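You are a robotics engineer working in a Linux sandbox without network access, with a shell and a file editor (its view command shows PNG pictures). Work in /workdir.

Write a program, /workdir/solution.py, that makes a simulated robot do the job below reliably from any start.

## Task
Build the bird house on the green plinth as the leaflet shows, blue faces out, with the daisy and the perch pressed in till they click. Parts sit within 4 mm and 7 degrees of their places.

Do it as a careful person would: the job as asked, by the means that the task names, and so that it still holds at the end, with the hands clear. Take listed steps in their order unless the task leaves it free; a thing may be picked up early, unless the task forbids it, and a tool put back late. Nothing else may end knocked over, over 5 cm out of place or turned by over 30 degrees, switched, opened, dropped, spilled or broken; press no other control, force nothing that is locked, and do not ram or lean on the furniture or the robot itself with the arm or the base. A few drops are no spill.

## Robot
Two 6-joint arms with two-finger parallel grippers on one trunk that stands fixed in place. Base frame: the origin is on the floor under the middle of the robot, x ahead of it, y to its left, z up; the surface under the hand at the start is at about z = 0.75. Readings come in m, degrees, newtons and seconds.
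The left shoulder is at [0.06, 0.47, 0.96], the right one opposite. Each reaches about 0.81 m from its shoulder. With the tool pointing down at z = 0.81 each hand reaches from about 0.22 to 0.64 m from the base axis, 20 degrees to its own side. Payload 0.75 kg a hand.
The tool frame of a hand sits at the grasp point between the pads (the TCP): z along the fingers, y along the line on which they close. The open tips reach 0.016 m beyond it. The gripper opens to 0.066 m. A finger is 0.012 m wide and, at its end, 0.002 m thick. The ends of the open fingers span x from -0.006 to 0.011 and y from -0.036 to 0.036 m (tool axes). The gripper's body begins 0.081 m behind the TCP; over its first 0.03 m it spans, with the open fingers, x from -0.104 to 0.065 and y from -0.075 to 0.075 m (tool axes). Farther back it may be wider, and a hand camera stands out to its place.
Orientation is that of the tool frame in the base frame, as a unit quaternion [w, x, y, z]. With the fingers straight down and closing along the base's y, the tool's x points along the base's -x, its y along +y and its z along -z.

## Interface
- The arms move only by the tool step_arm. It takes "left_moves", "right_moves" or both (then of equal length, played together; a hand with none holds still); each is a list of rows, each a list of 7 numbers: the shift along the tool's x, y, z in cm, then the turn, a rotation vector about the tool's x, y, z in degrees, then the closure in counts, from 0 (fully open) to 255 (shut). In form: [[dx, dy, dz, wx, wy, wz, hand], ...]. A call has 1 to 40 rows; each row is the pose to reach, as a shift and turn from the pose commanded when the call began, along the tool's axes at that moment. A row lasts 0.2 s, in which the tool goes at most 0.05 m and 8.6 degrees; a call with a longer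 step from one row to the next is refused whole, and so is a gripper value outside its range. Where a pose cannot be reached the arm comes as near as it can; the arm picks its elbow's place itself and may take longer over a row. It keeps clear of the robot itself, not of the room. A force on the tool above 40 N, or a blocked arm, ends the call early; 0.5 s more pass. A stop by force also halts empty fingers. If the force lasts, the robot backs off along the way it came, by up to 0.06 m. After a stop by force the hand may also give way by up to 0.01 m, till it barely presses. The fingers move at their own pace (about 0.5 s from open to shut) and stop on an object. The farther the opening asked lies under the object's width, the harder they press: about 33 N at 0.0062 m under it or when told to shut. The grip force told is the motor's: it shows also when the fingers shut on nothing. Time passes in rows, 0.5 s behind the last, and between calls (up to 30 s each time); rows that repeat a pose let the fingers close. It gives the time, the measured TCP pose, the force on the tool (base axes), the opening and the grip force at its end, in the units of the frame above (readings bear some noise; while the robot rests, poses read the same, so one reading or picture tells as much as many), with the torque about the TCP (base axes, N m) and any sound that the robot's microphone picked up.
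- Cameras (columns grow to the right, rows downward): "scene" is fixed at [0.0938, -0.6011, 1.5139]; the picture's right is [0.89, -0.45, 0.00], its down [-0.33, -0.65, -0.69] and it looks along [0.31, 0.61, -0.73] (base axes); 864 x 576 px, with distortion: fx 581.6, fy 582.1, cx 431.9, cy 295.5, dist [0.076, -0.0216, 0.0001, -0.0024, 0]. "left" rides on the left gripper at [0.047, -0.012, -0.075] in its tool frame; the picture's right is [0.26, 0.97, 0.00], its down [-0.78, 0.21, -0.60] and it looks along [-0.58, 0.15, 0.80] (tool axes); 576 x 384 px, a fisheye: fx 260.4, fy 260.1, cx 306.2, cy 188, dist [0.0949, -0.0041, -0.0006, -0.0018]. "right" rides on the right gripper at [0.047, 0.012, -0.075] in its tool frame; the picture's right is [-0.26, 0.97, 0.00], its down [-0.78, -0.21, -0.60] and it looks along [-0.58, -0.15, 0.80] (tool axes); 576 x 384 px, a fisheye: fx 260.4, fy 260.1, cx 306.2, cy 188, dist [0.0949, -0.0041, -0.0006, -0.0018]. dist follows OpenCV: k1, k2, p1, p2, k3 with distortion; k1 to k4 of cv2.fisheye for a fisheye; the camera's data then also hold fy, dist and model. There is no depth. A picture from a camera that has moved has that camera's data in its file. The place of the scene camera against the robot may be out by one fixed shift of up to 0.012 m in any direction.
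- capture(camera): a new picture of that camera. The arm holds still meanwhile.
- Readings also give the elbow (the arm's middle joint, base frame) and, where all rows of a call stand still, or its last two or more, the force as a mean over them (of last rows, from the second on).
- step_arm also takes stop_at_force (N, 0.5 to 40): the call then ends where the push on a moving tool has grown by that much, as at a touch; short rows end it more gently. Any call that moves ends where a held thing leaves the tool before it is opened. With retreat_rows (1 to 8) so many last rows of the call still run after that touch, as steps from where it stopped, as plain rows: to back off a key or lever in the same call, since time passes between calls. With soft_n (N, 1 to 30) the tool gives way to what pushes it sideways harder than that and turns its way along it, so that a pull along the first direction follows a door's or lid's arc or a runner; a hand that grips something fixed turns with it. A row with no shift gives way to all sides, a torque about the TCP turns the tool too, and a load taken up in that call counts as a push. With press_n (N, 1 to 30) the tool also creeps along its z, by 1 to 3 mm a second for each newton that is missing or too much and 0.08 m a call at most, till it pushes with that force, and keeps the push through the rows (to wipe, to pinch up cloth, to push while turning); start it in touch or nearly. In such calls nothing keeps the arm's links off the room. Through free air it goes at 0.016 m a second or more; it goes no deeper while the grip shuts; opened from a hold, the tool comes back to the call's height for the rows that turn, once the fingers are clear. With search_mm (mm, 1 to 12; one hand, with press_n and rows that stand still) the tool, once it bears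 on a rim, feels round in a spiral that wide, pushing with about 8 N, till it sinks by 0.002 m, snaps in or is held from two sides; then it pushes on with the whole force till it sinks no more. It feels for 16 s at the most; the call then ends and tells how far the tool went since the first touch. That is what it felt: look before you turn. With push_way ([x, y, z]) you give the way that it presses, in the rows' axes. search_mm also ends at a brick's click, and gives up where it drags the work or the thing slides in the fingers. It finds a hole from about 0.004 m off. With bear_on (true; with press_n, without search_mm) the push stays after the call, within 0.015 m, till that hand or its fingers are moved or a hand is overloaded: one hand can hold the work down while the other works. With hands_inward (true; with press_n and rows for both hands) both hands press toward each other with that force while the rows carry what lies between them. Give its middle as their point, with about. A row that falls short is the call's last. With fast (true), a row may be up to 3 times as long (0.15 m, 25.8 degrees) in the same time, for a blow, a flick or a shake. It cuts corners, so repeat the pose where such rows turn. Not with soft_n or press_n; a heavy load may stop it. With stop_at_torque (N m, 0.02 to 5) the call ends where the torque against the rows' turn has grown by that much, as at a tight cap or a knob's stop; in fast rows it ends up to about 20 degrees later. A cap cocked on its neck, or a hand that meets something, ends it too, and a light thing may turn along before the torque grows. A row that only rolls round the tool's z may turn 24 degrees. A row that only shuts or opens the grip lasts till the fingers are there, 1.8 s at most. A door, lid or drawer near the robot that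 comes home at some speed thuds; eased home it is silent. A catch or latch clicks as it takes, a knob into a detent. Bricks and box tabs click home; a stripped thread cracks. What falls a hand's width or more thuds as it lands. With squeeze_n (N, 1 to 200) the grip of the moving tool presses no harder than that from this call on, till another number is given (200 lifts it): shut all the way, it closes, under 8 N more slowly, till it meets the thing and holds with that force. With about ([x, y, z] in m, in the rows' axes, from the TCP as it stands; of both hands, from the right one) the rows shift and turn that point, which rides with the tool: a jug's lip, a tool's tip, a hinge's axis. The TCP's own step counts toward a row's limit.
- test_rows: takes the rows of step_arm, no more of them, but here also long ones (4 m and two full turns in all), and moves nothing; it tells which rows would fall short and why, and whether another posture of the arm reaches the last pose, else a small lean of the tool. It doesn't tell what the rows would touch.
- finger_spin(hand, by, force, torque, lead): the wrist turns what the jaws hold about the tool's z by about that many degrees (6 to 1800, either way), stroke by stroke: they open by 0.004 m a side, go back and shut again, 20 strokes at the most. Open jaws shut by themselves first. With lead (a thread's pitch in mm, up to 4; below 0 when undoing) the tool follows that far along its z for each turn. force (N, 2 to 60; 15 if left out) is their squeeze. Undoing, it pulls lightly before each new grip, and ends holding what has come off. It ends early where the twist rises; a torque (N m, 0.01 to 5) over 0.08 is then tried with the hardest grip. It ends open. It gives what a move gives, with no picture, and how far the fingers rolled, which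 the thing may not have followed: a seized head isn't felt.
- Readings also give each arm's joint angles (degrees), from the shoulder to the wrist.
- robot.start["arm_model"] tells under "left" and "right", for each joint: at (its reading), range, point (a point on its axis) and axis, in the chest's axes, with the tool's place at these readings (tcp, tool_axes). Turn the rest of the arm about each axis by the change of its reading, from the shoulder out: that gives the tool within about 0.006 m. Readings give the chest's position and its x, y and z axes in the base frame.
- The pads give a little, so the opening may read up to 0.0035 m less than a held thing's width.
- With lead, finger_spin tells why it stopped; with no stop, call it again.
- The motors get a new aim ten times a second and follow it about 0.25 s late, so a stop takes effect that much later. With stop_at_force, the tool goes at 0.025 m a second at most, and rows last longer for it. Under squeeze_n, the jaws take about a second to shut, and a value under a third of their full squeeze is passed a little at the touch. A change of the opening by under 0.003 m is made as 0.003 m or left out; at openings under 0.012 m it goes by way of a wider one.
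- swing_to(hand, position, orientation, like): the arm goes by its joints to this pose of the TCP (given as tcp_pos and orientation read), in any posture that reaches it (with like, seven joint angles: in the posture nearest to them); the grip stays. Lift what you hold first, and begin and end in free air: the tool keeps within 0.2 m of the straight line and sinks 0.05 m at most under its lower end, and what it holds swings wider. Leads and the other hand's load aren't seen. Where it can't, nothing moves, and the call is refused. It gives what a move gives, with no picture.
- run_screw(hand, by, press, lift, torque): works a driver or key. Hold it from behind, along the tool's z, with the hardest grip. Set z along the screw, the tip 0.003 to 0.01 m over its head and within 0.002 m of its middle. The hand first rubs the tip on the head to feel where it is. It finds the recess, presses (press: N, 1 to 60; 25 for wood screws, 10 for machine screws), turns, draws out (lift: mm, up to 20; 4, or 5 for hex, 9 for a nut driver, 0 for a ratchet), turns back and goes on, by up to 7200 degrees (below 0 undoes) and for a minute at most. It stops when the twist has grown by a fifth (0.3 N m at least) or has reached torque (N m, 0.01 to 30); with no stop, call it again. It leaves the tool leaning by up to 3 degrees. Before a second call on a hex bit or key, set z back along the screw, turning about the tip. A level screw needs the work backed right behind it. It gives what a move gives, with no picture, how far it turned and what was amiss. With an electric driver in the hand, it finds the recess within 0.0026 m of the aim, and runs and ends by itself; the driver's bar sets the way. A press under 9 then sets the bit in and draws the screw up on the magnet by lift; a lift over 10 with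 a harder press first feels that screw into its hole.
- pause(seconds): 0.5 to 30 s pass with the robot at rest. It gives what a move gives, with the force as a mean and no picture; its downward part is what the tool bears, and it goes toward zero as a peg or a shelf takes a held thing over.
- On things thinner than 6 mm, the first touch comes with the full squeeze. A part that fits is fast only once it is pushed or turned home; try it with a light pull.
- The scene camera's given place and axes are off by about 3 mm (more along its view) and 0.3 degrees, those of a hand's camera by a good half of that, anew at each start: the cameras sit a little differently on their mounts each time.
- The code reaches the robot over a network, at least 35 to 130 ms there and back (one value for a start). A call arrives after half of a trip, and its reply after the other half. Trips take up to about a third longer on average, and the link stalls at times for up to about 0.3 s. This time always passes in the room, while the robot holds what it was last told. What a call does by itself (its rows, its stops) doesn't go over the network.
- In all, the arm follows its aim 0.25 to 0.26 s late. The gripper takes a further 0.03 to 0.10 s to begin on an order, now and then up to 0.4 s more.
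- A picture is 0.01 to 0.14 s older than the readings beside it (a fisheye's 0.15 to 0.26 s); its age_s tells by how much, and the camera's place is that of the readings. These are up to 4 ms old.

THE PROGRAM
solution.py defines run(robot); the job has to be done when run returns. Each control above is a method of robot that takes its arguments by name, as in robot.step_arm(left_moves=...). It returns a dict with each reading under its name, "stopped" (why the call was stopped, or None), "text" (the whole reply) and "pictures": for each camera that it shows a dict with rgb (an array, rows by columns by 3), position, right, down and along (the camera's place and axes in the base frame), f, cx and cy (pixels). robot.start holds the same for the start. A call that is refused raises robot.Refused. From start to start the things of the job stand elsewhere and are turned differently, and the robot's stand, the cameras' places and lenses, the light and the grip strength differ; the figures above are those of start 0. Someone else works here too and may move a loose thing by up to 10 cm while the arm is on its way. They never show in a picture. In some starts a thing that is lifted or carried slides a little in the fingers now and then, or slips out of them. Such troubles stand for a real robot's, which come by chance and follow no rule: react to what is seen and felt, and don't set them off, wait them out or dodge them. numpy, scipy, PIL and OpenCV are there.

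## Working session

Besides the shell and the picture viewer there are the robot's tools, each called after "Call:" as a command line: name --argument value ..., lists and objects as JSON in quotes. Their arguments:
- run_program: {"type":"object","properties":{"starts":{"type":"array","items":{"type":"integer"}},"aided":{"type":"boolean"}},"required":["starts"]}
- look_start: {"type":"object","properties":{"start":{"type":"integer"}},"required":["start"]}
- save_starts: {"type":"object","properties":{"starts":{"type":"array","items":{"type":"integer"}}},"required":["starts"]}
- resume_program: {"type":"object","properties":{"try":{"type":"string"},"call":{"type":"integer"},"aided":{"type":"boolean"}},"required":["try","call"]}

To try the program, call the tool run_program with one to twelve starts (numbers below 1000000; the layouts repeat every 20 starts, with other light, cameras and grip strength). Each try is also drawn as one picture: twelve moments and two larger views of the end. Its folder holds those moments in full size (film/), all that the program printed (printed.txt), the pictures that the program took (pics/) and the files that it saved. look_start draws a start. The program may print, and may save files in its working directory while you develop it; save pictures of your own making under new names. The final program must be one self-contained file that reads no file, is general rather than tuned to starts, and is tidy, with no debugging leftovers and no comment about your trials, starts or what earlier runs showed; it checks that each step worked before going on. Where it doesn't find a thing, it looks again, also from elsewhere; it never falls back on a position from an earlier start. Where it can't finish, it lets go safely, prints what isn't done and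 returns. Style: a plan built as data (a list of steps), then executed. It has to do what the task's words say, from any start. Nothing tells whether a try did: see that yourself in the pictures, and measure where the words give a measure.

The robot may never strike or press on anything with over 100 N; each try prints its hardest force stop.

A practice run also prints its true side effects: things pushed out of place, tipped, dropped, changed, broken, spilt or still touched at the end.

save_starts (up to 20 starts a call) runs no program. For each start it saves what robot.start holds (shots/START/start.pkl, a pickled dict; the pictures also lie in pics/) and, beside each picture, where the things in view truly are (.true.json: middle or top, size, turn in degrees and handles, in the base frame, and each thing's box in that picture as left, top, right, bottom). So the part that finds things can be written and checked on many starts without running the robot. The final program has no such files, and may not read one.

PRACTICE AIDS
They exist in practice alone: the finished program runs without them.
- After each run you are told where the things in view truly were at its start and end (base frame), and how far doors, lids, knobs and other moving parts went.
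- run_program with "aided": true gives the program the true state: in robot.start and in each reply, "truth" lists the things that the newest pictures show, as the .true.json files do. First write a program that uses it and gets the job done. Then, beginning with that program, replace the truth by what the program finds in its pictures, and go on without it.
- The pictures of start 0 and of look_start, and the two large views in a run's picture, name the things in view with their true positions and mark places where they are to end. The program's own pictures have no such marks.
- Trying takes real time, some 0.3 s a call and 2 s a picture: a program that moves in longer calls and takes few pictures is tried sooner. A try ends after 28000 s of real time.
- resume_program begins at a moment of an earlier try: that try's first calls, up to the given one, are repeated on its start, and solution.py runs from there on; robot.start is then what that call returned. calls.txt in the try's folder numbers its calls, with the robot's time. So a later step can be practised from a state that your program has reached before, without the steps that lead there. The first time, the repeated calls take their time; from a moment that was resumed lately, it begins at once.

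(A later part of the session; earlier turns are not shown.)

```bash
cd /workdir && cat src/40*.py src/50*.py src/60*.py src/65*.py
```

```text
# -------------------------------------------------------------------------------------- estimation

def spread(shifts, turns):
    """Six standard deviations, from millimetres and degrees."""
    return np.r_[np.broadcast_to(shifts, 3) * MM, np.broadcast_to(turns, 3) * DEG]


class Belief:
    """A Kalman filter over the errors of all members. Each member keeps its own mean."""

    def __init__(self):
        self.covariance = np.zeros((0, 0))
        self.members = []

    def enlist(self, member, deviations):
        start = len(self.covariance)
        self.covariance = np.pad(self.covariance, (0, len(deviations)))
        self.covariance[start:, start:] = np.diag(np.square(deviations))
        self.members.append(member)
        return slice(start, len(self.covariance))

    def relation(self, eye, thing):
        """A thing's pose as seen from another, that pose's Jacobian and its covariance."""
        T = thing.pose()
        rows = adjoint(inverse(T)) @ (thing.jacobian() - eye.jacobian())
        return inverse(eye.pose()) @ T, rows, rows @ self.covariance @ rows.T

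    def update(self, eye, thing, measured, information, gradient=np.zeros(6)):
        total = np.zeros(len(self.covariance))
        for _ in range(5):
            expected, rows, covariance = self.relation(eye, thing)
            gain = self.covariance @ rows.T @ np.linalg.inv(np.eye(6) + information @ covariance)
            error = twist(inverse(measured) @ expected) - rows @ total
            step = gain @ (gradient - information @ error) - total
            total += step
            for member in self.members:
                member.correct(step[member.index])
            if np.abs(step).max() < 2e-3:
                break
        self.covariance -= gain @ information @ rows @ self.covariance
        self.covariance = (self.covariance + self.covariance.T) / 2


class Frame:
    """A pose that is estimated against its parent, or against the robot's base if it has none."""

    def __init__(self, belief, parent=None, local=SAME, deviations=np.zeros(6)):
        self.belief, self.parent, self.local = belief, parent, local
        self.index = belief.enlist(self, deviations)

    def pose(self):
        return self.parent.pose() @ self.local if self.parent else self.local

    def jacobian(self):
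        rows = self.parent.jacobian() if self.parent else np.zeros((6, len(self.belief.covariance)))
        rows[:, self.index] += adjoint(self.pose())
        return rows

    def correct(self, step):
        self.local = self.local @ motion(step)

    def fade(self, kept):
        self.belief.covariance[self.index] *= kept
        self.belief.covariance[:, self.index] *= kept

    def loosen(self, deviations, axes=None):
        """Allows for an unseen move, along and about the given axes or else its own."""
        into = np.eye(6) if axes is None else adjoint(inverse(self.pose()) @ axes)
        self.belief.covariance[self.index, self.index] += into * np.square(deviations) @ into.T

    def put(self, parent, T, deviations, axes=None):
        """Starts afresh at pose T in the base frame."""
        self.parent, self.local = parent, inverse(parent.pose()) @ T if parent else T
        self.fade(0)
        self.loosen(deviations, axes)
# ------------------------------------------------------------------------------ the arms' geometry

UPPER_ARM, FOREARM, HAND = np.array([0.05955, 0, 0.3]), 0.3, 0.1997
JOINT_AXES = np.array([Z, Y, Y, Z, Y, Z])
JOINT_PLACES = np.array([0 * Z, 0 * Z, UPPER_ARM, FOREARM * Z, 0 * Z, HAND * Z])
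# The working range keeps off the joints' stops, the stretched elbow and the straight wrist.
LOWEST = np.array([-100, -80, 32, -150, 14, -166]) * DEG
HIGHEST = np.array([100, 62, 165, 150, 119, 166]) * DEG
WIDEST = 0.066


def draw_finger(side):
    """A finger in the tool's frame, with its pad in the plane y = 0."""
    blade = [(16, 0, 8, 0, 2), (6, -5, 11, 0, 6.5), (-42, -23, 21, 1.5, 26), (-56, -24, 21, 2.5, 26)]
    root = [(-37, 0, 22, 2, 24), (-46, -24, 29, 2, 26), (-56, -24, 27, 3, 26), (-74, -20, 21, 4, 26)]
    finger = Shape(5)
    for sections in (blade, root):
        finger.solid(np.array([(x, side * y, z) for z, *xy in sections for x, y in product(xy[:2], xy[2:])]))
    return finger.done()


def draw_palm(side):
    palm = Shape(12).block(rectangle(0, 0, 42, 152), -100, -73).block(rectangle(-12, 0, 52, 44), -138, -86)
    return palm.block(rectangle(-70, 0, 68, 44), -143, -104).block(rectangle(44, 15 * side, 44, 24), -95, -71).done()


FINGERS = draw_finger(1), draw_finger(-1)
WRIST = Shape(18).block(rectangle(0, 0, 58, 58), -22, 66).done()
LOWER_LINK = Shape(22).block(rectangle(0, 0, 60, 64), -30, 300).done()
UPPER_LINK = Shape(30).block(rectangle(15, 0, 100, 80), -100, 330).done()


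class Linkage:
    """An arm's kinematics, and how its joints truly stand for what they read."""

    def __init__(self, belief, shoulder):
        self.belief, self.shoulder = belief, np.array(shoulder)
        self.palm = draw_palm(-np.sign(shoulder[1]))
        self.read = np.zeros(6)
        self.errors = np.zeros(12)
        self.index = belief.enlist(self, np.r_[np.full(6, 2.0), 0, 0.1, 0.1, 0.3, 0.3, 0] * DEG)

    def links(self, joints):
        """The frame after each joint; the last is the tool's."""
        T, frames = shift(self.shoulder), []
        for i, (axis, place) in enumerate(zip(JOINT_AXES, JOINT_PLACES)):
            T = T @ shift(place) @ turn(axis, joints[..., i])
            frames.append(T)
        return frames

    def tool(self, joints):
        return self.links(joints)[-1]

    def solve(self, T):
        """The joint angles for tool poses, NaN where the wrist is out of reach."""
        x, y, z = np.moveaxis(T[..., :3, 3] - HAND * T[..., :3, 2] - self.shoulder, -1, 0)
        upper, kink = length(UPPER_ARM), np.arctan2(UPPER_ARM[0], UPPER_ARM[2])
        cosine = (x * x + y * y + z * z - upper ** 2 - FOREARM ** 2) / (2 * upper * FOREARM)
        bend = np.arccos(np.clip(cosine, -1, 1))
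        waist = np.arctan2(y, x)
        lift = np.arctan2(np.hypot(x, y), z) - np.arctan2(FOREARM * np.sin(bend), upper + FOREARM * np.cos(bend))
        W = turn(Y, -lift - bend) @ turn(Z, -waist) @ T
        joints = np.stack([waist, lift - kink, bend + kink, np.arctan2(W[..., 1, 2], W[..., 0, 2]),
                           np.arccos(W[..., 2, 2].clip(-1, 1)), np.arctan2(W[..., 2, 1], -W[..., 2, 0])], -1)
        return np.where((np.abs(cosine) < 1)[..., None], joints, np.nan)

    def screws(self, joints):
        """The twist about the base frame's origin that each joint gives, in columns."""
        return np.array([adjoint(T)[:, 3:] @ axis for T, axis in zip(self.links(joints), JOINT_AXES)]).T

    def weight(self, joints):
        """The torque that the arm's weight puts on each joint."""
        frames, torques = self.links(joints), np.zeros(np.shape(joints))
        for link, place, newtons in ((1, UPPER_ARM / 2, 8), (2, FOREARM * Z / 2, 8), (5, -0.11 * Z, 9)):
            centre = carry(frames[link], place[None])[..., 0, :]
            for i, T in enumerate(frames[:link + 1]):
                torques[..., i] += (np.cross(centre - T[..., :3, 3], -newtons * Z) * (T[..., :3, :3] @ JOINT_AXES[i])).sum(-1)
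        return torques

    def excess(self, joints):
        """How far the joints stand beyond their readings: each has an offset, and bends under weight."""
        return self.errors[:6] + self.errors[6:] * self.weight(joints)

    def note(self, T):
        self.read = self.solve(T)
        self.effects = np.c_[np.eye(6), np.diag(self.weight(self.read))]

    def joints(self):
        return self.read + self.effects @ self.errors

    def pose(self):
        return self.tool(self.joints())

    def jacobian(self):
        rows = np.zeros((6, len(self.belief.covariance)))
        rows[:, self.index] = self.screws(self.joints()) @ self.effects
        return rows

    def correct(self, step):
        self.errors = self.errors + step

    def hand_pieces(self, T, opening):
        return [(self.palm, T)] + [(finger, T @ shift(np.multiply.outer(side * opening / 2, Y)))
                                   for finger, side in zip(FINGERS, (1, -1))]

    def pieces(self, joints, opening):
        """The arm's shapes with their poses."""
        frames = self.links(joints)
        return self.hand_pieces(frames[5], opening) + [
            (WRIST, frames[4]), (LOWER_LINK, frames[2]), (UPPER_LINK, frames[1])]
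# ------------------------------------------------------------------------------------ moving an arm

JOINT_STIFFNESS = np.array([43, 265, 227, 10.4, 37.1, 10.4])
FRICTION_LAG = np.array([0.11, 0.58, 0.38, 0.12, 0.12, 0.16]) * DEG
SAG_PER_TORQUE = np.array([0, 0.13, 0.12, 0.63, 0.32, 0]) * DEG
MODEL_ERROR = spread(0.7, 0.15)
PAD_GIVE = 1.1 * MM
PAD = np.array([3, 0, 6]) * MM


class Arm:
    """One arm: its readings, its command, and the estimated frames of its hand and camera.

    The joints are springs with friction. Commands lead the way by what the friction holds back, and
    lie beyond the wanted pose by what it takes to push.
    """

    def __init__(self, scene, name):
        self.scene, self.name, belief, start = scene, name, scene.belief, scene.robot.start
        self.linkage = Linkage(belief, np.add(start["arm_model"][name]["point"][1], start["chest position"]))
        self.hand = Frame(belief, self.linkage, SAME, MODEL_ERROR)
        self.cast = None
        self.lens = View(start["pictures"][name], np.zeros(2))
        self.closure = 0
        self.load = None
        self.trim = np.zeros(6)
        self.note(start)
        self.command = self.reading
        mount = inverse(self.reading) @ camera_reading(start["pictures"][name])
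        self.camera = Frame(belief, self.hand, mount, spread([1.2, 1.2, 2.2], 0.2))

    def note(self, reply):
        """Takes in a reply's readings. What was learnt of the hand's local error fades as it travels."""
        before, self.reply = self.linkage.read, reply
        self.reading = pose(Rotation.from_quat(np.roll(reply[f"{self.name}_orientation"], -1)).as_matrix(),
                            reply[f"{self.name}_tcp_pos"])
        self.opening = reply[f"{self.name}_width"]
        self.linkage.note(self.reading)
        travel = length(self.linkage.read - before)
        kept = np.exp(-travel / (40 * DEG)) * (0.97 if travel > 0.3 * DEG else 0.998)
        self.hand.local = motion(kept * twist(self.hand.local))
        self.hand.fade(kept)
        self.hand.loosen(MODEL_ERROR * np.sqrt(1 - kept ** 2))

    def joints(self):
        return self.linkage.solve(self.hand.pose())

    def pieces(self):
        return self.linkage.pieces(self.joints(), self.opening)

    def anchor(self):
        """Makes the commanded pose a known one; rows count from it."""
        self.command = self.linkage.tool(self.holding(self.linkage.read))
        quaternion = np.roll(Rotation.from_matrix(self.command[:3, :3]).as_quat(), 1)
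        self.scene.call("swing_to", hand=self.name, position=self.command[:3, 3].tolist(),
                        orientation=quaternion.tolist(), like=self.reply[f"{self.name}_joint angles"])

    def send(self, aims, **options):
        """Commands joint angles, a row each, with rows added where the steps are too long."""
        poses = [self.command]
        for T in self.linkage.tool(np.array(aims)):
            way, angle = apart(poses[-1], T)
            poses += list(between(poses[-1], T, int(max(way / 0.048, angle / (8.4 * DEG))) + 1))
        for chunk in np.array_split(poses[1:], (len(poses) + 19) // 21):
            steps = twist(inverse(self.command) @ chunk)
            rows = np.c_[steps[:, :3] * 100, steps[:, 3:] / DEG].tolist()
            self.scene.call("step_arm", **{f"{self.name}_moves": [[*row, self.closure] for row in rows]}, **options)
            self.command = chunk[-1]
            if self.reply["stopped"] or "out of reach" in self.reply["text"]:
                self.command = self.reading
                raise Trouble(f"the {self.name} arm was held up: {self.reply['stopped'] or 'out of reach'}")

    def to_readings(self, joints):
        """What the joints will read when they truly stand so."""
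        joints = self.linkage.solve(self.linkage.tool(joints) @ inverse(self.hand.local))
        return joints - self.linkage.excess(joints - self.linkage.excess(joints))

    def holding(self, readings):
        """The command that holds the joints at these readings."""
        return readings - SAG_PER_TORQUE * self.linkage.weight(readings) + self.trim

    def give(self, joints, force, point):
        """How far the command has to lie beyond the joints for a force at a point."""
        return self.linkage.screws(joints).T @ np.r_[force, np.cross(point, force)] / JOINT_STIFFNESS

    def follow(self, joints, push=0.0, relax=True):
        """Goes through true joint angles, a row each, and comes to rest. A push is given as from give."""
        if not np.isfinite(joints).all():
            raise Trouble(f"the {self.name} arm does not reach that far")
        wanted = self.to_readings(joints)
        lag, aims = np.zeros(6), []
        for q, step in zip(wanted, np.diff(wanted, axis=0, prepend=[self.linkage.read])):
            lag = np.clip(lag + 12 * step, -FRICTION_LAG, FRICTION_LAG)
            aims.append(self.holding(q) + lag)
        aims = np.array(aims) + push
        self.send([*aims, aims[-1], aims[-1], *([self.holding(wanted[-1])] if relax else [])])
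        return wanted[-1] - self.linkage.read

    def line(self, T, step=0.015):
        """True joint angles along the straight way to a hand pose."""
        way, angle = apart(self.hand.pose(), T)
        return self.linkage.solve(between(self.hand.pose(), T, int(max(way, angle * 0.15) / step) + 1))

    def move(self, T, step=0.015, within=np.inf, point=PAD):
        """Goes straight to a hand pose, and corrects until a point of the hand is near enough."""
        left = self.follow(self.line(T, step))
        for _ in range(4):
            if apart(self.hand.pose(), T, point)[0] < within:
                break
            self.trim += 0.7 * np.clip(left, -0.4 * DEG, 0.4 * DEG)
            left = self.follow(self.line(T))

    def ease(self):
        """Stops pushing: the command goes to where the arm is."""
        self.send([self.holding(self.linkage.read)] * 2)

    def set_opening(self, opening):
        self.closure = int(np.clip(round(255 * (1 - opening / WIDEST)), 0, 255))
        self.send([self.linkage.solve(self.command)] * 4)
# ---------------------------------------------------------------------------------- clear passages

FAR = 0.032
TABLE = Shape(500).block(rectangle(700, 0, 1000, 2400), -150, 0).done()
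UNSEEN = Shape(500).block(rectangle(700, 0, 1000, 2400), 700, 940).block(rectangle(900, 0, 700, 2400), 700, 1050).done()
PEDESTAL = Shape(200).block(rectangle(-15, 0, 150, 150), -400, -20).done()
TRUNK = Shape(500).block(rectangle(0, 0, 390, 2000), 0, 855).done()


def clearance(movers, obstacles):
    """The least gap, up to FAR, between (shape, stack of poses) pairs and (shape, pose) pairs."""
    count = max(len(poses) for _, poses in movers)
    gaps = np.full(count, FAR)
    for (shape, poses), (obstacle, T) in product(movers, obstacles):
        relative = np.broadcast_to(inverse(T) @ poses, (count, 4, 4))
        coarse = max(0, shape.spacing - 6) * 0.4 * MM
        rough = obstacle.distance(carry(relative, shape.middle[None]))[:, 0] - shape.radius - coarse
        near = np.nonzero((rough < gaps) & (gaps > -2 * MM))[0]
        for part in np.array_split(near, len(near) // 200 + 1):
            points = carry(relative[part], shape.skin)
            close = length(points - obstacle.middle) < obstacle.radius + FAR
            distances = np.full(close.shape, FAR + coarse)
            distances[close] = obstacle.distance(points[close])
            gaps[part] = np.minimum(gaps[part], distances.min(1, initial=np.inf) - coarse)
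    return gaps


def strain(joints):
    """How awkward postures are; infinite outside the working range."""
    room = np.nan_to_num(np.minimum(joints - LOWEST, HIGHEST - joints), nan=-1)
    cost = np.exp(-np.abs(room) / (12 * DEG)).sum(-1) + 0.3 * np.nan_to_num(joints[..., 3]) ** 2
    return np.where((room > 0).all(-1), cost, np.inf)


class Passage:
    """The room that one arm has among obstacles. A load is a (shape, pose in the hand) pair."""

    def __init__(self, arm, obstacles, opening, load=None):
        self.linkage, self.obstacles, self.opening, self.load = arm.linkage, obstacles, opening, load

    def gaps(self, joints):
        gaps = np.full(len(joints), -np.inf)
        able = np.isfinite(joints).all(1)
        if able.any():
            *hand, wrist, lower, upper = self.linkage.pieces(joints[able], (self.opening * np.ones(len(joints)))[able])
            if self.load:
                hand.append((self.load[0], hand[0][1] @ self.load[1]))
            gaps[able] = np.min([clearance([*hand, wrist, lower], [*self.obstacles, (TRUNK, SAME)]),
                                 clearance(hand, [lower]) + 0.012,
                                 clearance(hand, [upper, (PEDESTAL, shift(self.linkage.shoulder))]) - 0.002], axis=0)
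        return gaps

    def steps(self, start, end, way=0.035, angle=7.5 * DEG):
        """Joint angles from start to end, without start, so that the tool's steps stay short."""
        poses = self.linkage.tool(np.linspace(start, end, 9))
        ways, angles = apart(poses[:-1], poses[1:])
        return np.linspace(start, end, int(8 * max(ways.max() / way, angles.max() / angle)) + 2)[1:]

    def route(self, start, end, dice, margin=0.018):
        """A clear way in joint space, straight or by way of one or two other postures."""
        ends = self.gaps(np.array([start, end]))

        def clear(*corners):
            joints = np.concatenate([self.steps(a, b, 0.015, 4 * DEG) for a, b in zip(corners, corners[1:])])
            near = [gap - 2 * MM + 0.03 * length(joints - q) for gap, q in zip(ends, (start, end))]
            return (self.gaps(joints) > np.minimum(margin, np.minimum(*near))).all()

        def detours(q, scatter):
            lifted = self.linkage.solve(shift(np.outer([0.05, 0.1, 0.16], Z)) @ self.linkage.tool(q))
            joints = np.r_[lifted, q + dice.normal(size=(60, 6)) * scatter * DEG]
            joints = joints[np.isfinite(strain(joints))]
            return joints[self.gaps(joints) > margin]

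        def corners():
            yield start, end
            for scatter in (15, 30, 50):
                middles = np.r_[detours((start + end) / 2, scatter), detours(start, scatter), detours(end, scatter)]
                middles = middles[np.argsort(length(middles - start) + length(middles - end))]
                from_start, to_end = [], []
                for q in middles[:40]:
                    leaves, arrives = clear(start, q), clear(q, end)
                    if leaves and arrives:
                        yield start, q, end
                    from_start += [q] * int(leaves)
                    to_end += [q] * int(arrives)
                yield from ((start, a, b, end) for a, b in product(from_start[:6], to_end[:6]))

        for way in corners():
            if clear(*way):
                return np.concatenate([self.steps(a, b) for a, b in zip(way, way[1:])])
        return None
```

```bash
cd /workdir && cat src/70*.py src/72*.py src/74*.py
```

```text
# --------------------------------------------------------------------------------------- the scene

PARKED = np.array([0, -32, 128, 0, 70, 0]) * DEG
ROUGH = ("leaflet", "lamp")
SIGHT = unit(np.array([0, -0.33, 1]))


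class Thing(Frame):
    def __init__(self, belief, kind):
        super().__init__(belief)
        self.kind, self.shape = kind, SHAPES[kind]
        self.known = False

    def put(self, parent, T, deviations, axes=None):
        super().put(parent, T, deviations, axes)
        self.known = True

    def middle(self):
        return carry(self.pose(), self.shape.middle[None])[0]


class Photo:
    """A view that is kept for later, with the posture that it was taken in."""

    def __init__(self, scene, arm, view):
        self.arm, self.view, self.read = arm, view, arm.linkage.read
        self.matches = {}
        eye = inverse(arm.camera.pose())
        self.hands = [(shape, eye @ T, grown) for shape, T, grown in scene.hands_in_sight(arm, arm.hand.pose())]

    def shows(self, thing):
        return bool(self.matches.get(thing) and self.matches[thing].good)

    def sight(self, screens):
        linkage = self.arm.linkage
        eye = inverse(linkage.tool(self.read + linkage.excess(self.read)) @ self.arm.camera.local)
        return self.view, eye, [(shape, eye @ T, grown) for shape, T, grown in screens] + self.hands


class Scene:
    """The arms and the things on the table, as far as the pictures have shown them."""

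    def __init__(self, robot):
        self.robot, self.belief = robot, Belief()
        self.arms = [Arm(self, name) for name in ("left", "right")]
        self.table = Frame(self.belief, None, shift(TABLE_HEIGHT * Z), spread([0, 0, 2], 0))
        self.things = []
        self.unseen = [(UNSEEN, SAME)]
        self.dice = np.random.default_rng(0)

    def call(self, control, **arguments):
        reply = getattr(self.robot, control)(**arguments)
        for arm in self.arms:
            arm.note(reply)

    def add(self, kind):
        self.things.append(Thing(self.belief, kind))
        return self.things[-1]

    def all(self, kind):
        return [thing for thing in self.things if thing.kind == kind]

    def other(self, arm):
        return self.arms[arm is self.arms[0]]

    def fixtures(self, *left_out):
        """What stands on the table, and the table itself."""
        return [(thing.shape, thing.pose()) for thing in self.things if thing.known and thing not in left_out
                and not any(thing is arm.load for arm in self.arms)] + [(TABLE, self.table.pose())] + self.unseen

    def passage(self, arm, *left_out):
        other = self.other(arm)
        carried = [(other.load.shape, other.load.pose())] if other.load not in (None, *left_out) else []
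        return Passage(arm, self.fixtures(*left_out) + other.pieces() + carried, arm.opening,
                       arm.load and (arm.load.shape, arm.load.local))

    def go(self, arm, joints):
        way = self.passage(arm).route(arm.joints(), joints, self.dice)
        if way is None:
            raise Trouble(f"the {arm.name} arm has no clear way")
        arm.follow(way)

    def park(self, arm):
        if length(arm.joints() - PARKED) > 5 * DEG:
            self.go(arm, PARKED)

    def in_sight(self, *left_out):
        """The known things as screens: (shape, pose, by how much it is grown)."""
        return [(thing.shape, thing.pose(), -0.3 * MM) for thing in self.things if thing.known and thing not in left_out]

    def hands_in_sight(self, arm, hand):
        pieces = arm.linkage.hand_pieces(hand, arm.opening)[1:] + self.other(arm).pieces()
        return [(shape, T, 1.5 * MM) for shape, T in pieces]

    def screens(self, arm, thing, hand=None):
        """Everything that may hide a thing from an arm's camera, now or from another pose of the hand."""
        hand = arm.hand.pose() if hand is None else hand
        screens = self.in_sight(thing, arm.load) + self.hands_in_sight(arm, hand)
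        if arm.load not in (None, thing):
            screens.append((arm.load.shape, hand @ arm.load.local, -0.3 * MM))
        eye = inverse(hand @ arm.camera.local)
        return [(shape, eye @ T, grown) for shape, T, grown in screens]

    def face(self, arm, point, distance, things=(), before=(), places=None):
        """Brings a camera to where it sees things or places about a point well, in a direction unlike those before."""
        count, dice = 4000, self.dice
        toward = unit(dice.normal(size=(count, 3)) * [1, 1, 0.6] - 1.2 * Z)
        across = unit(np.cross(toward, dice.normal(size=(count, 3))))
        eyes = pose(np.stack([across, np.cross(toward, across), toward], -1),
                    point - toward * distance * dice.uniform(0.9, 1.25, (count, 1)))
        sights = unit(SIGHT + dice.normal(size=(count, 3)) * [0.15, 0.05, 0])
        joints = arm.linkage.solve(eyes @ turn(np.cross(sights, Z)) @ inverse(arm.camera.local))
        cost = strain(joints) + 0.25 * length(joints - arm.joints()) + 1.5 * toward[:, 2]
        cost += sum(3 * np.exp((toward @ direction - 1) / 0.08) for direction in before)
        best = np.argsort(cost)[:min(300, np.isfinite(cost).sum())]
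        best = best[self.passage(arm).gaps(joints[best]) > 0.025][:14]
        for i, thing in product(best, things):
            hand = arm.linkage.tool(joints[i])
            M = inverse(hand @ arm.camera.local) @ thing.pose()
            seen = arm.lens.outline(thing.shape, M, self.screens(arm, thing, hand), gap=8)[0]
            cost[i] -= 1.5 * np.log(3 + np.exp(-length(carry(thing.pose(), seen) - point) / 0.1).sum())
        for i in () if places is None else best:
            hand = arm.linkage.tool(joints[i])
            seen = arm.lens.visible(carry(inverse(hand @ arm.camera.local), places), self.screens(arm, None, hand))
            cost[i] -= 5 * seen.mean()
        for i in best[np.argsort(cost[best])][:3]:
            way = self.passage(arm).route(arm.joints(), joints[i], dice)
            if way is not None:
                arm.follow(way)
                return toward[i]
        if distance < 0.4:
            return self.face(arm, point, 1.3 * distance, things, before, places)
        raise Trouble(f"the {arm.name} camera finds no place to look from")

    def observe(self, arm, things=None):
        """Takes a picture, and tracks the given things in it, or else all that have exact shapes."""
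        self.call("pause", seconds=1)
        photo = Photo(self, arm, View(self.robot.capture(camera=arm.name)["pictures"][arm.name], arm.cast))
        things = [thing for thing in self.things if thing.kind not in ROUGH] if things is None else things
        photo.matches = {thing: self.track(photo.view, arm, thing) for thing in things if thing.known}
        return photo

    def track(self, view, arm, thing):
        """Fits a thing near where it is expected; the filter learns from a good fit."""
        expected, _, covariance = self.belief.relation(arm.camera, thing)
        screens = self.screens(arm, thing)
        points = view.outline(thing.shape, expected, screens, gap=8)[0]
        if len(points) < 8:
            return None
        covariance = covariance + np.diag(spread(0.02, 0.01) ** 2)
        guesses = expected @ motion(self.dice.multivariate_normal(np.zeros(6), covariance, 1500))
        pixels = view.project(carry(guesses[:40], points))
        blur = np.percentile(length(pixels.std(0)), 80)
        starts = [expected] + ([*shortlist(thing.shape, guesses, [(view, SAME, screens)], 4, 0.003 + 0.04 * thing.shape.size)] if blur > 2.5 else [])
        reaches = (5, 3.5, 2.5, 2) if blur > 1.2 else (3, 2)
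        match = max((view.fit(thing.shape, M, expected, covariance, screens, reaches) for M in starts),
                    key=lambda m: m.score)
        if match.good:
            self.belief.update(arm.camera, thing, match.pose, match.information, match.gradient)
        return match
# -------------------------------------------------------------------------------- looking for things

def lying(height, *turns):
    return [shift(height * MM * Z) @ T for T in turns]


QUARTERS = turn(Z, np.arange(4) * 90 * DEG)
# How each loose part can rest on a level surface, and after how many degrees it looks the same.
RESTS = {
    "roof": ([SAME], 180),
    "daisy": ([SAME, *lying(17, turn(X, np.pi))], 45),
    "perch": (lying(7.7, UPRIGHT), 360),
    "post": ([SAME, *lying(11, *UPRIGHT @ QUARTERS)], 360),
    **{kind: (lying(3, UPRIGHT, UPRIGHT.T), 360) for kind in ("wall", "plain gable", "drilled gable", "fence")},
}
PERCH_BLOCK = shift(np.array([120, -66, 16]) * MM)
TABLE_EDGE = 0.2
LEVEL = np.array([1, 1, 0.01, 0.01, 0.01, 1])


def ground(scene, thing, centre, reach, step):
    """A grid of the places within reach of a centre where a thing could lie."""
    xy = centre[:2] + np.array([*product(*(np.arange(-r, r, step) for r in np.broadcast_to(reach, 2)))])
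    places = np.c_[xy, np.full(len(xy), scene.table.pose()[2, 3])]
    heights, tops = np.arange(1, 40, 2) * MM, np.zeros(len(xy))
    for other in scene.things if thing.kind in RESTS else ():
        if other.known and other is not thing:
            gaps = other.shape.distance(carry(inverse(other.pose()), places[:, None] + heights[:, None] * Z))
            tops = np.maximum(tops, ((gaps < 0.005 * (other.kind in ROUGH)) * (heights + MM)).max(1))
    return (places + tops[:, None] * Z)[tops < 0.035]


def resting_poses(scene, thing, centre, reach):
    """The ways in which a thing may rest within reach of a centre, and how far off the best may be."""
    rests, period = RESTS.get(thing.kind, ([SAME], 360))
    step = 0.003 + 0.06 * thing.shape.size
    angle = min(15 * DEG, 1.5 * step / thing.shape.size)
    centred = [shift(-carry(T, thing.shape.middle[None])[0] * [1, 1, 0]) @ T for T in rests]
    turns = (turn(Z, np.arange(0, period * DEG, angle))[:, None] @ np.array(centred)).reshape(-1, 4, 4)
    poses = (shift(ground(scene, thing, centre, reach, step))[:, None] @ turns).reshape(-1, 4, 4)
    deviations = np.r_[step / 2, step / 2, 0.002, 8 * DEG, 8 * DEG, angle / 2]
    return poses, deviations * (1 if thing.kind in RESTS else LEVEL)


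def axes_of(shape, T):
    """The base frame's axes, at the middle of a shape."""
    return shift(carry(T, shape.middle[None])[..., 0, :])


def evidence(shape, T, deviations, sights):
    """Fits a shape near pose T in several pictures: the total score, and the poses of the good fits."""
    into = adjoint(inverse(T) @ axes_of(shape, T))
    covariance = into * np.square(deviations + spread(1.5, 0.4)) @ into.T
    fits = [(view.fit(shape, eye @ T, eye @ T, covariance, screens, (5, 3.5, 2.5, 2)), eye) for view, eye, screens in sights]
    good = sorted((fit for fit in fits if fit[0].good), key=lambda fit: -fit[0].score)
    return sum(match.score for match, _ in fits), [inverse(eye) @ match.pose for match, eye in good]


def search(scene, thing, photos, centre, reach, shape=None):
    """The places where pictures seem to show a thing at rest, as (score, good fits), the best first."""
    shape = shape or thing.shape
    poses, deviations = resting_poses(scene, thing, centre, reach)
    sights = [photo.sight(scene.in_sight(thing)) for photo in photos]

    def scatter(poses):
        axes = axes_of(shape, poses)
        return axes @ motion(scene.dice.normal(size=(len(poses), 6)) * deviations) @ inverse(axes) @ poses

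    count = 24 if shape.size < 0.1 else 8
    guesses = [*shortlist(shape, poses, sights, count, 0.012 + 0.03 * shape.size, scatter)]
    guesses += [board.pose() @ PERCH_BLOCK for board in scene.all("right board") if thing.kind == "perch"]
    places = []
    for score, fits in sorted((evidence(shape, T, deviations, sights) for T in guesses), key=lambda find: -find[0]):
        if fits and all(apart(fits[0], other[0], shape.middle)[0] > shape.size for _, other in places):
            places.append((score, fits))
    return places


def set_down(scene, thing, T, doubt=3):
    """Notes that a thing rests at about pose T. A loose part may lie askew on an edge."""
    if thing.kind in RESTS:
        thing.put(scene.table, T, spread(doubt, doubt * 0.05 / thing.shape.size), axes_of(thing.shape, T))
    else:
        flat = shift([*T[:2, 3], scene.table.pose()[2, 3]]) @ turn(Z, heading(T))
        thing.put(scene.table, flat, spread(doubt, doubt / 2) * LEVEL)


def look_round(scene, point, distance, count, things=(), arm=None, places=None):
    """Pictures from several sides of things or places about a point, by default with the nearer arm."""
    arm, before, photos = arm or scene.arms[int(point[1] < 0)], [], []
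    scene.park(scene.other(arm))
    for _ in range(count):
        before.append(scene.face(arm, point, distance, things, before, places))
        photos.append(scene.observe(arm))
    return photos


def look_further(scene, thing, photos, centre, reach):
    """Pictures of the places that the pictures so far show least."""
    places = ground(scene, thing, centre, reach, 0.02) + 0.008 * Z
    places = places[places[:, 0] > TABLE_EDGE]
    shown = np.zeros(len(places))
    for view, eye, screens in (photo.sight(scene.in_sight(thing)) for photo in photos):
        points = carry(eye, places)
        shown += view.visible(points, screens) * np.minimum(1, (0.27 / length(points)) ** 2)
    near = length(places[:, None] - places) < 0.08
    need = 0.4 ** shown * np.exp(-length(places[:, :2] - centre[:2]) / np.max(reach))
    best = np.argmax(near @ need * scene.dice.uniform(0.7, 1, len(places)))
    wanted = scene.dice.choice(places, 60, p=need * near[best] / (need @ near[best]))
    return look_round(scene, wanted.mean(0), 0.16 + 1.5 * thing.shape.size ** 2 / 0.1, 2, places=wanted)


def locate(scene, thing, centre, reach, photos=(), shape=None):
    """Finds a thing on the table, if need be with more pictures. A small one is then seen from close by."""
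    photos, thing.known, refuted, small = list(photos), False, [], thing.shape.size < 0.1
    for attempt in range(8):
        if attempt or not photos:
            photos += look_further(scene, thing, photos, centre, reach)
        for score, fits in search(scene, thing, photos[-8:], centre, reach, shape)[:2]:
            middle = carry(fits[0], thing.shape.middle[None])[0]
            if small and score > 3 and all(length(middle - place) > 0.02 for place in refuted):
                close = look_round(scene, middle, 0.11 + thing.shape.size, 3, places=carry(fits[0], thing.shape.spots[::8]))
                score, fits = (search(scene, thing, close, middle, 0.015) or [(0, [])])[0]
                refuted.append(middle)
            elif small:
                continue
            if score > 8 and len(fits) > 1:
                return set_down(scene, thing, fits[0])
    raise Trouble(f"the {thing.kind} is nowhere to be seen")
# ------------------------------------------------------------------------------------ the first look

def at(x, y, z, degrees=0):
    return shift(np.array([x, y, z]) * MM) @ turn(Z, degrees * DEG)


WORKPLACE = np.array([0.4, 0, TABLE_HEIGHT])
PANELS = ("wall", "wall", "drilled gable", "plain gable")
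RACKS = {"left board": [("post", at(*xy, 13)) for xy in POST_RACK] + [("wall", at(*xy, 13)) for xy in PANEL_RACK],
         "right board": [("fence", at(*xy, 13)) for xy in FENCE_RACK]}


def calibrate(scene, arm, plinth):
    """Learns the arm's errors and the light's hue from views of the plinth, which is found on the way."""
    before, photos = [], []
    for attempt in range(10):
        point = plinth.middle() if plinth.known else WORKPLACE + scene.dice.normal(size=3) * [0.02, 0.04, 0] * attempt
        before.append(scene.face(arm, point, 0.36, [plinth] * plinth.known, before[-3:]))
        photo = scene.observe(arm)
        if not plinth.known:
            for score, fits in search(scene, plinth, [photo], point, 0.2)[:1]:
                if score > 7:
                    set_down(scene, plinth, fits[0], doubt=25)
                    photo.matches[plinth] = scene.track(photo.view, arm, plinth)
        if photo.shows(plinth) and photo.matches[plinth].edges > 120:
            cells = photo.view.patches(plinth.shape, photo.matches[plinth].pose, scene.screens(arm, plinth))[0]
            arm.cast = np.median(photo.view.hues[cells], axis=0) - PAINTS[GREEN][:2]
            photos.append(photo)
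        if len(photos) == 3:
            return photos
    raise Trouble(f"the {arm.name} camera does not see the plinth")


def tell_apart(scene, photos, board, parts, places, turns):
    """Settles which of the parts stands at which place of a rack, and which way round."""
    scores = {}
    for (i, place), kind in product(enumerate(places), {part.kind for part in parts}):
        sights = [photo.sight(scene.in_sight(parts[i])) for photo in photos]
        tries = [(evidence(SHAPES[kind], board.pose() @ place @ T, spread(0.5, 1.5), sights)[0], T) for T in turns]
        scores[i, kind] = max(tries, key=lambda scored: scored[0])
    best = max(permutations(parts), key=lambda order: sum(scores[i, part.kind][0] for i, part in enumerate(order)))
    for i, part in enumerate(best):
        part.put(board, board.pose() @ places[i] @ scores[i, part.kind][1], spread(0.5, [2.5, 1, 1]))


def survey(scene):
    """Finds the plinth, then everything around it."""
    plinth, (left, right), photos = scene.add("plinth"), scene.arms, {}
    for arm in scene.arms:
        arm.anchor()
    for arm, side in ((left, 1), (right, -1)):
        scene.park(scene.other(arm))
        photos[arm] = calibrate(scene, arm, plinth)
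        photos[arm] += look_round(scene, plinth.middle() + 0.28 * side * Y, 0.36, 3, arm=arm)
    photos[right] += look_round(scene, plinth.middle() + [0.13, -0.45, 0], 0.4, 2, arm=right)
    centre, boards = plinth.middle(), {}
    locate(scene, scene.add("roof"), centre - 0.25 * Y, 0.2, photos[right])
    for arm, side, (kind, rack) in zip(scene.arms, (1, -1), RACKS.items()):
        board = boards[arm] = scene.add(kind)
        laden = board.shape.joined([(SHAPES[kind], T) for kind, T in rack])
        locate(scene, board, centre + 0.28 * side * Y, 0.13, photos[arm], laden)
        for (kind, T), panel in zip(rack, PANELS * 2):
            scene.add(panel if kind == "wall" else kind).put(board, board.pose() @ T, spread(0.5, [2.5, 1, 1]))
    for kind, offset in (("leaflet", (0.25, -0.23, 0)), ("lamp", (0.2, -0.55, 0))):
        thing = scene.add(kind)
        for _, fits in search(scene, thing, photos[right], centre + offset, 0.15)[:1]:
            set_down(scene, thing, fits[0])
    scene.unseen = []
    for kind, reach in (("daisy", 0.2), ("perch", 0.22)):
        locate(scene, scene.add(kind), boards[right].middle() - 0.06 * Y, reach, photos[right][-6:])
    board, places = boards[left], [T for _, T in RACKS["left board"]]
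    parts = [thing for thing in scene.things if thing.parent is board]
    for which, turns in ((slice(0, 4), QUARTERS), (slice(4, 8), QUARTERS[::2])):
        middle = np.mean([part.middle() for part in parts[which]], axis=0)
        close = look_round(scene, middle, 0.2, 3, parts[which], left)
        tell_apart(scene, close, board, parts[which], places[which], turns)
```

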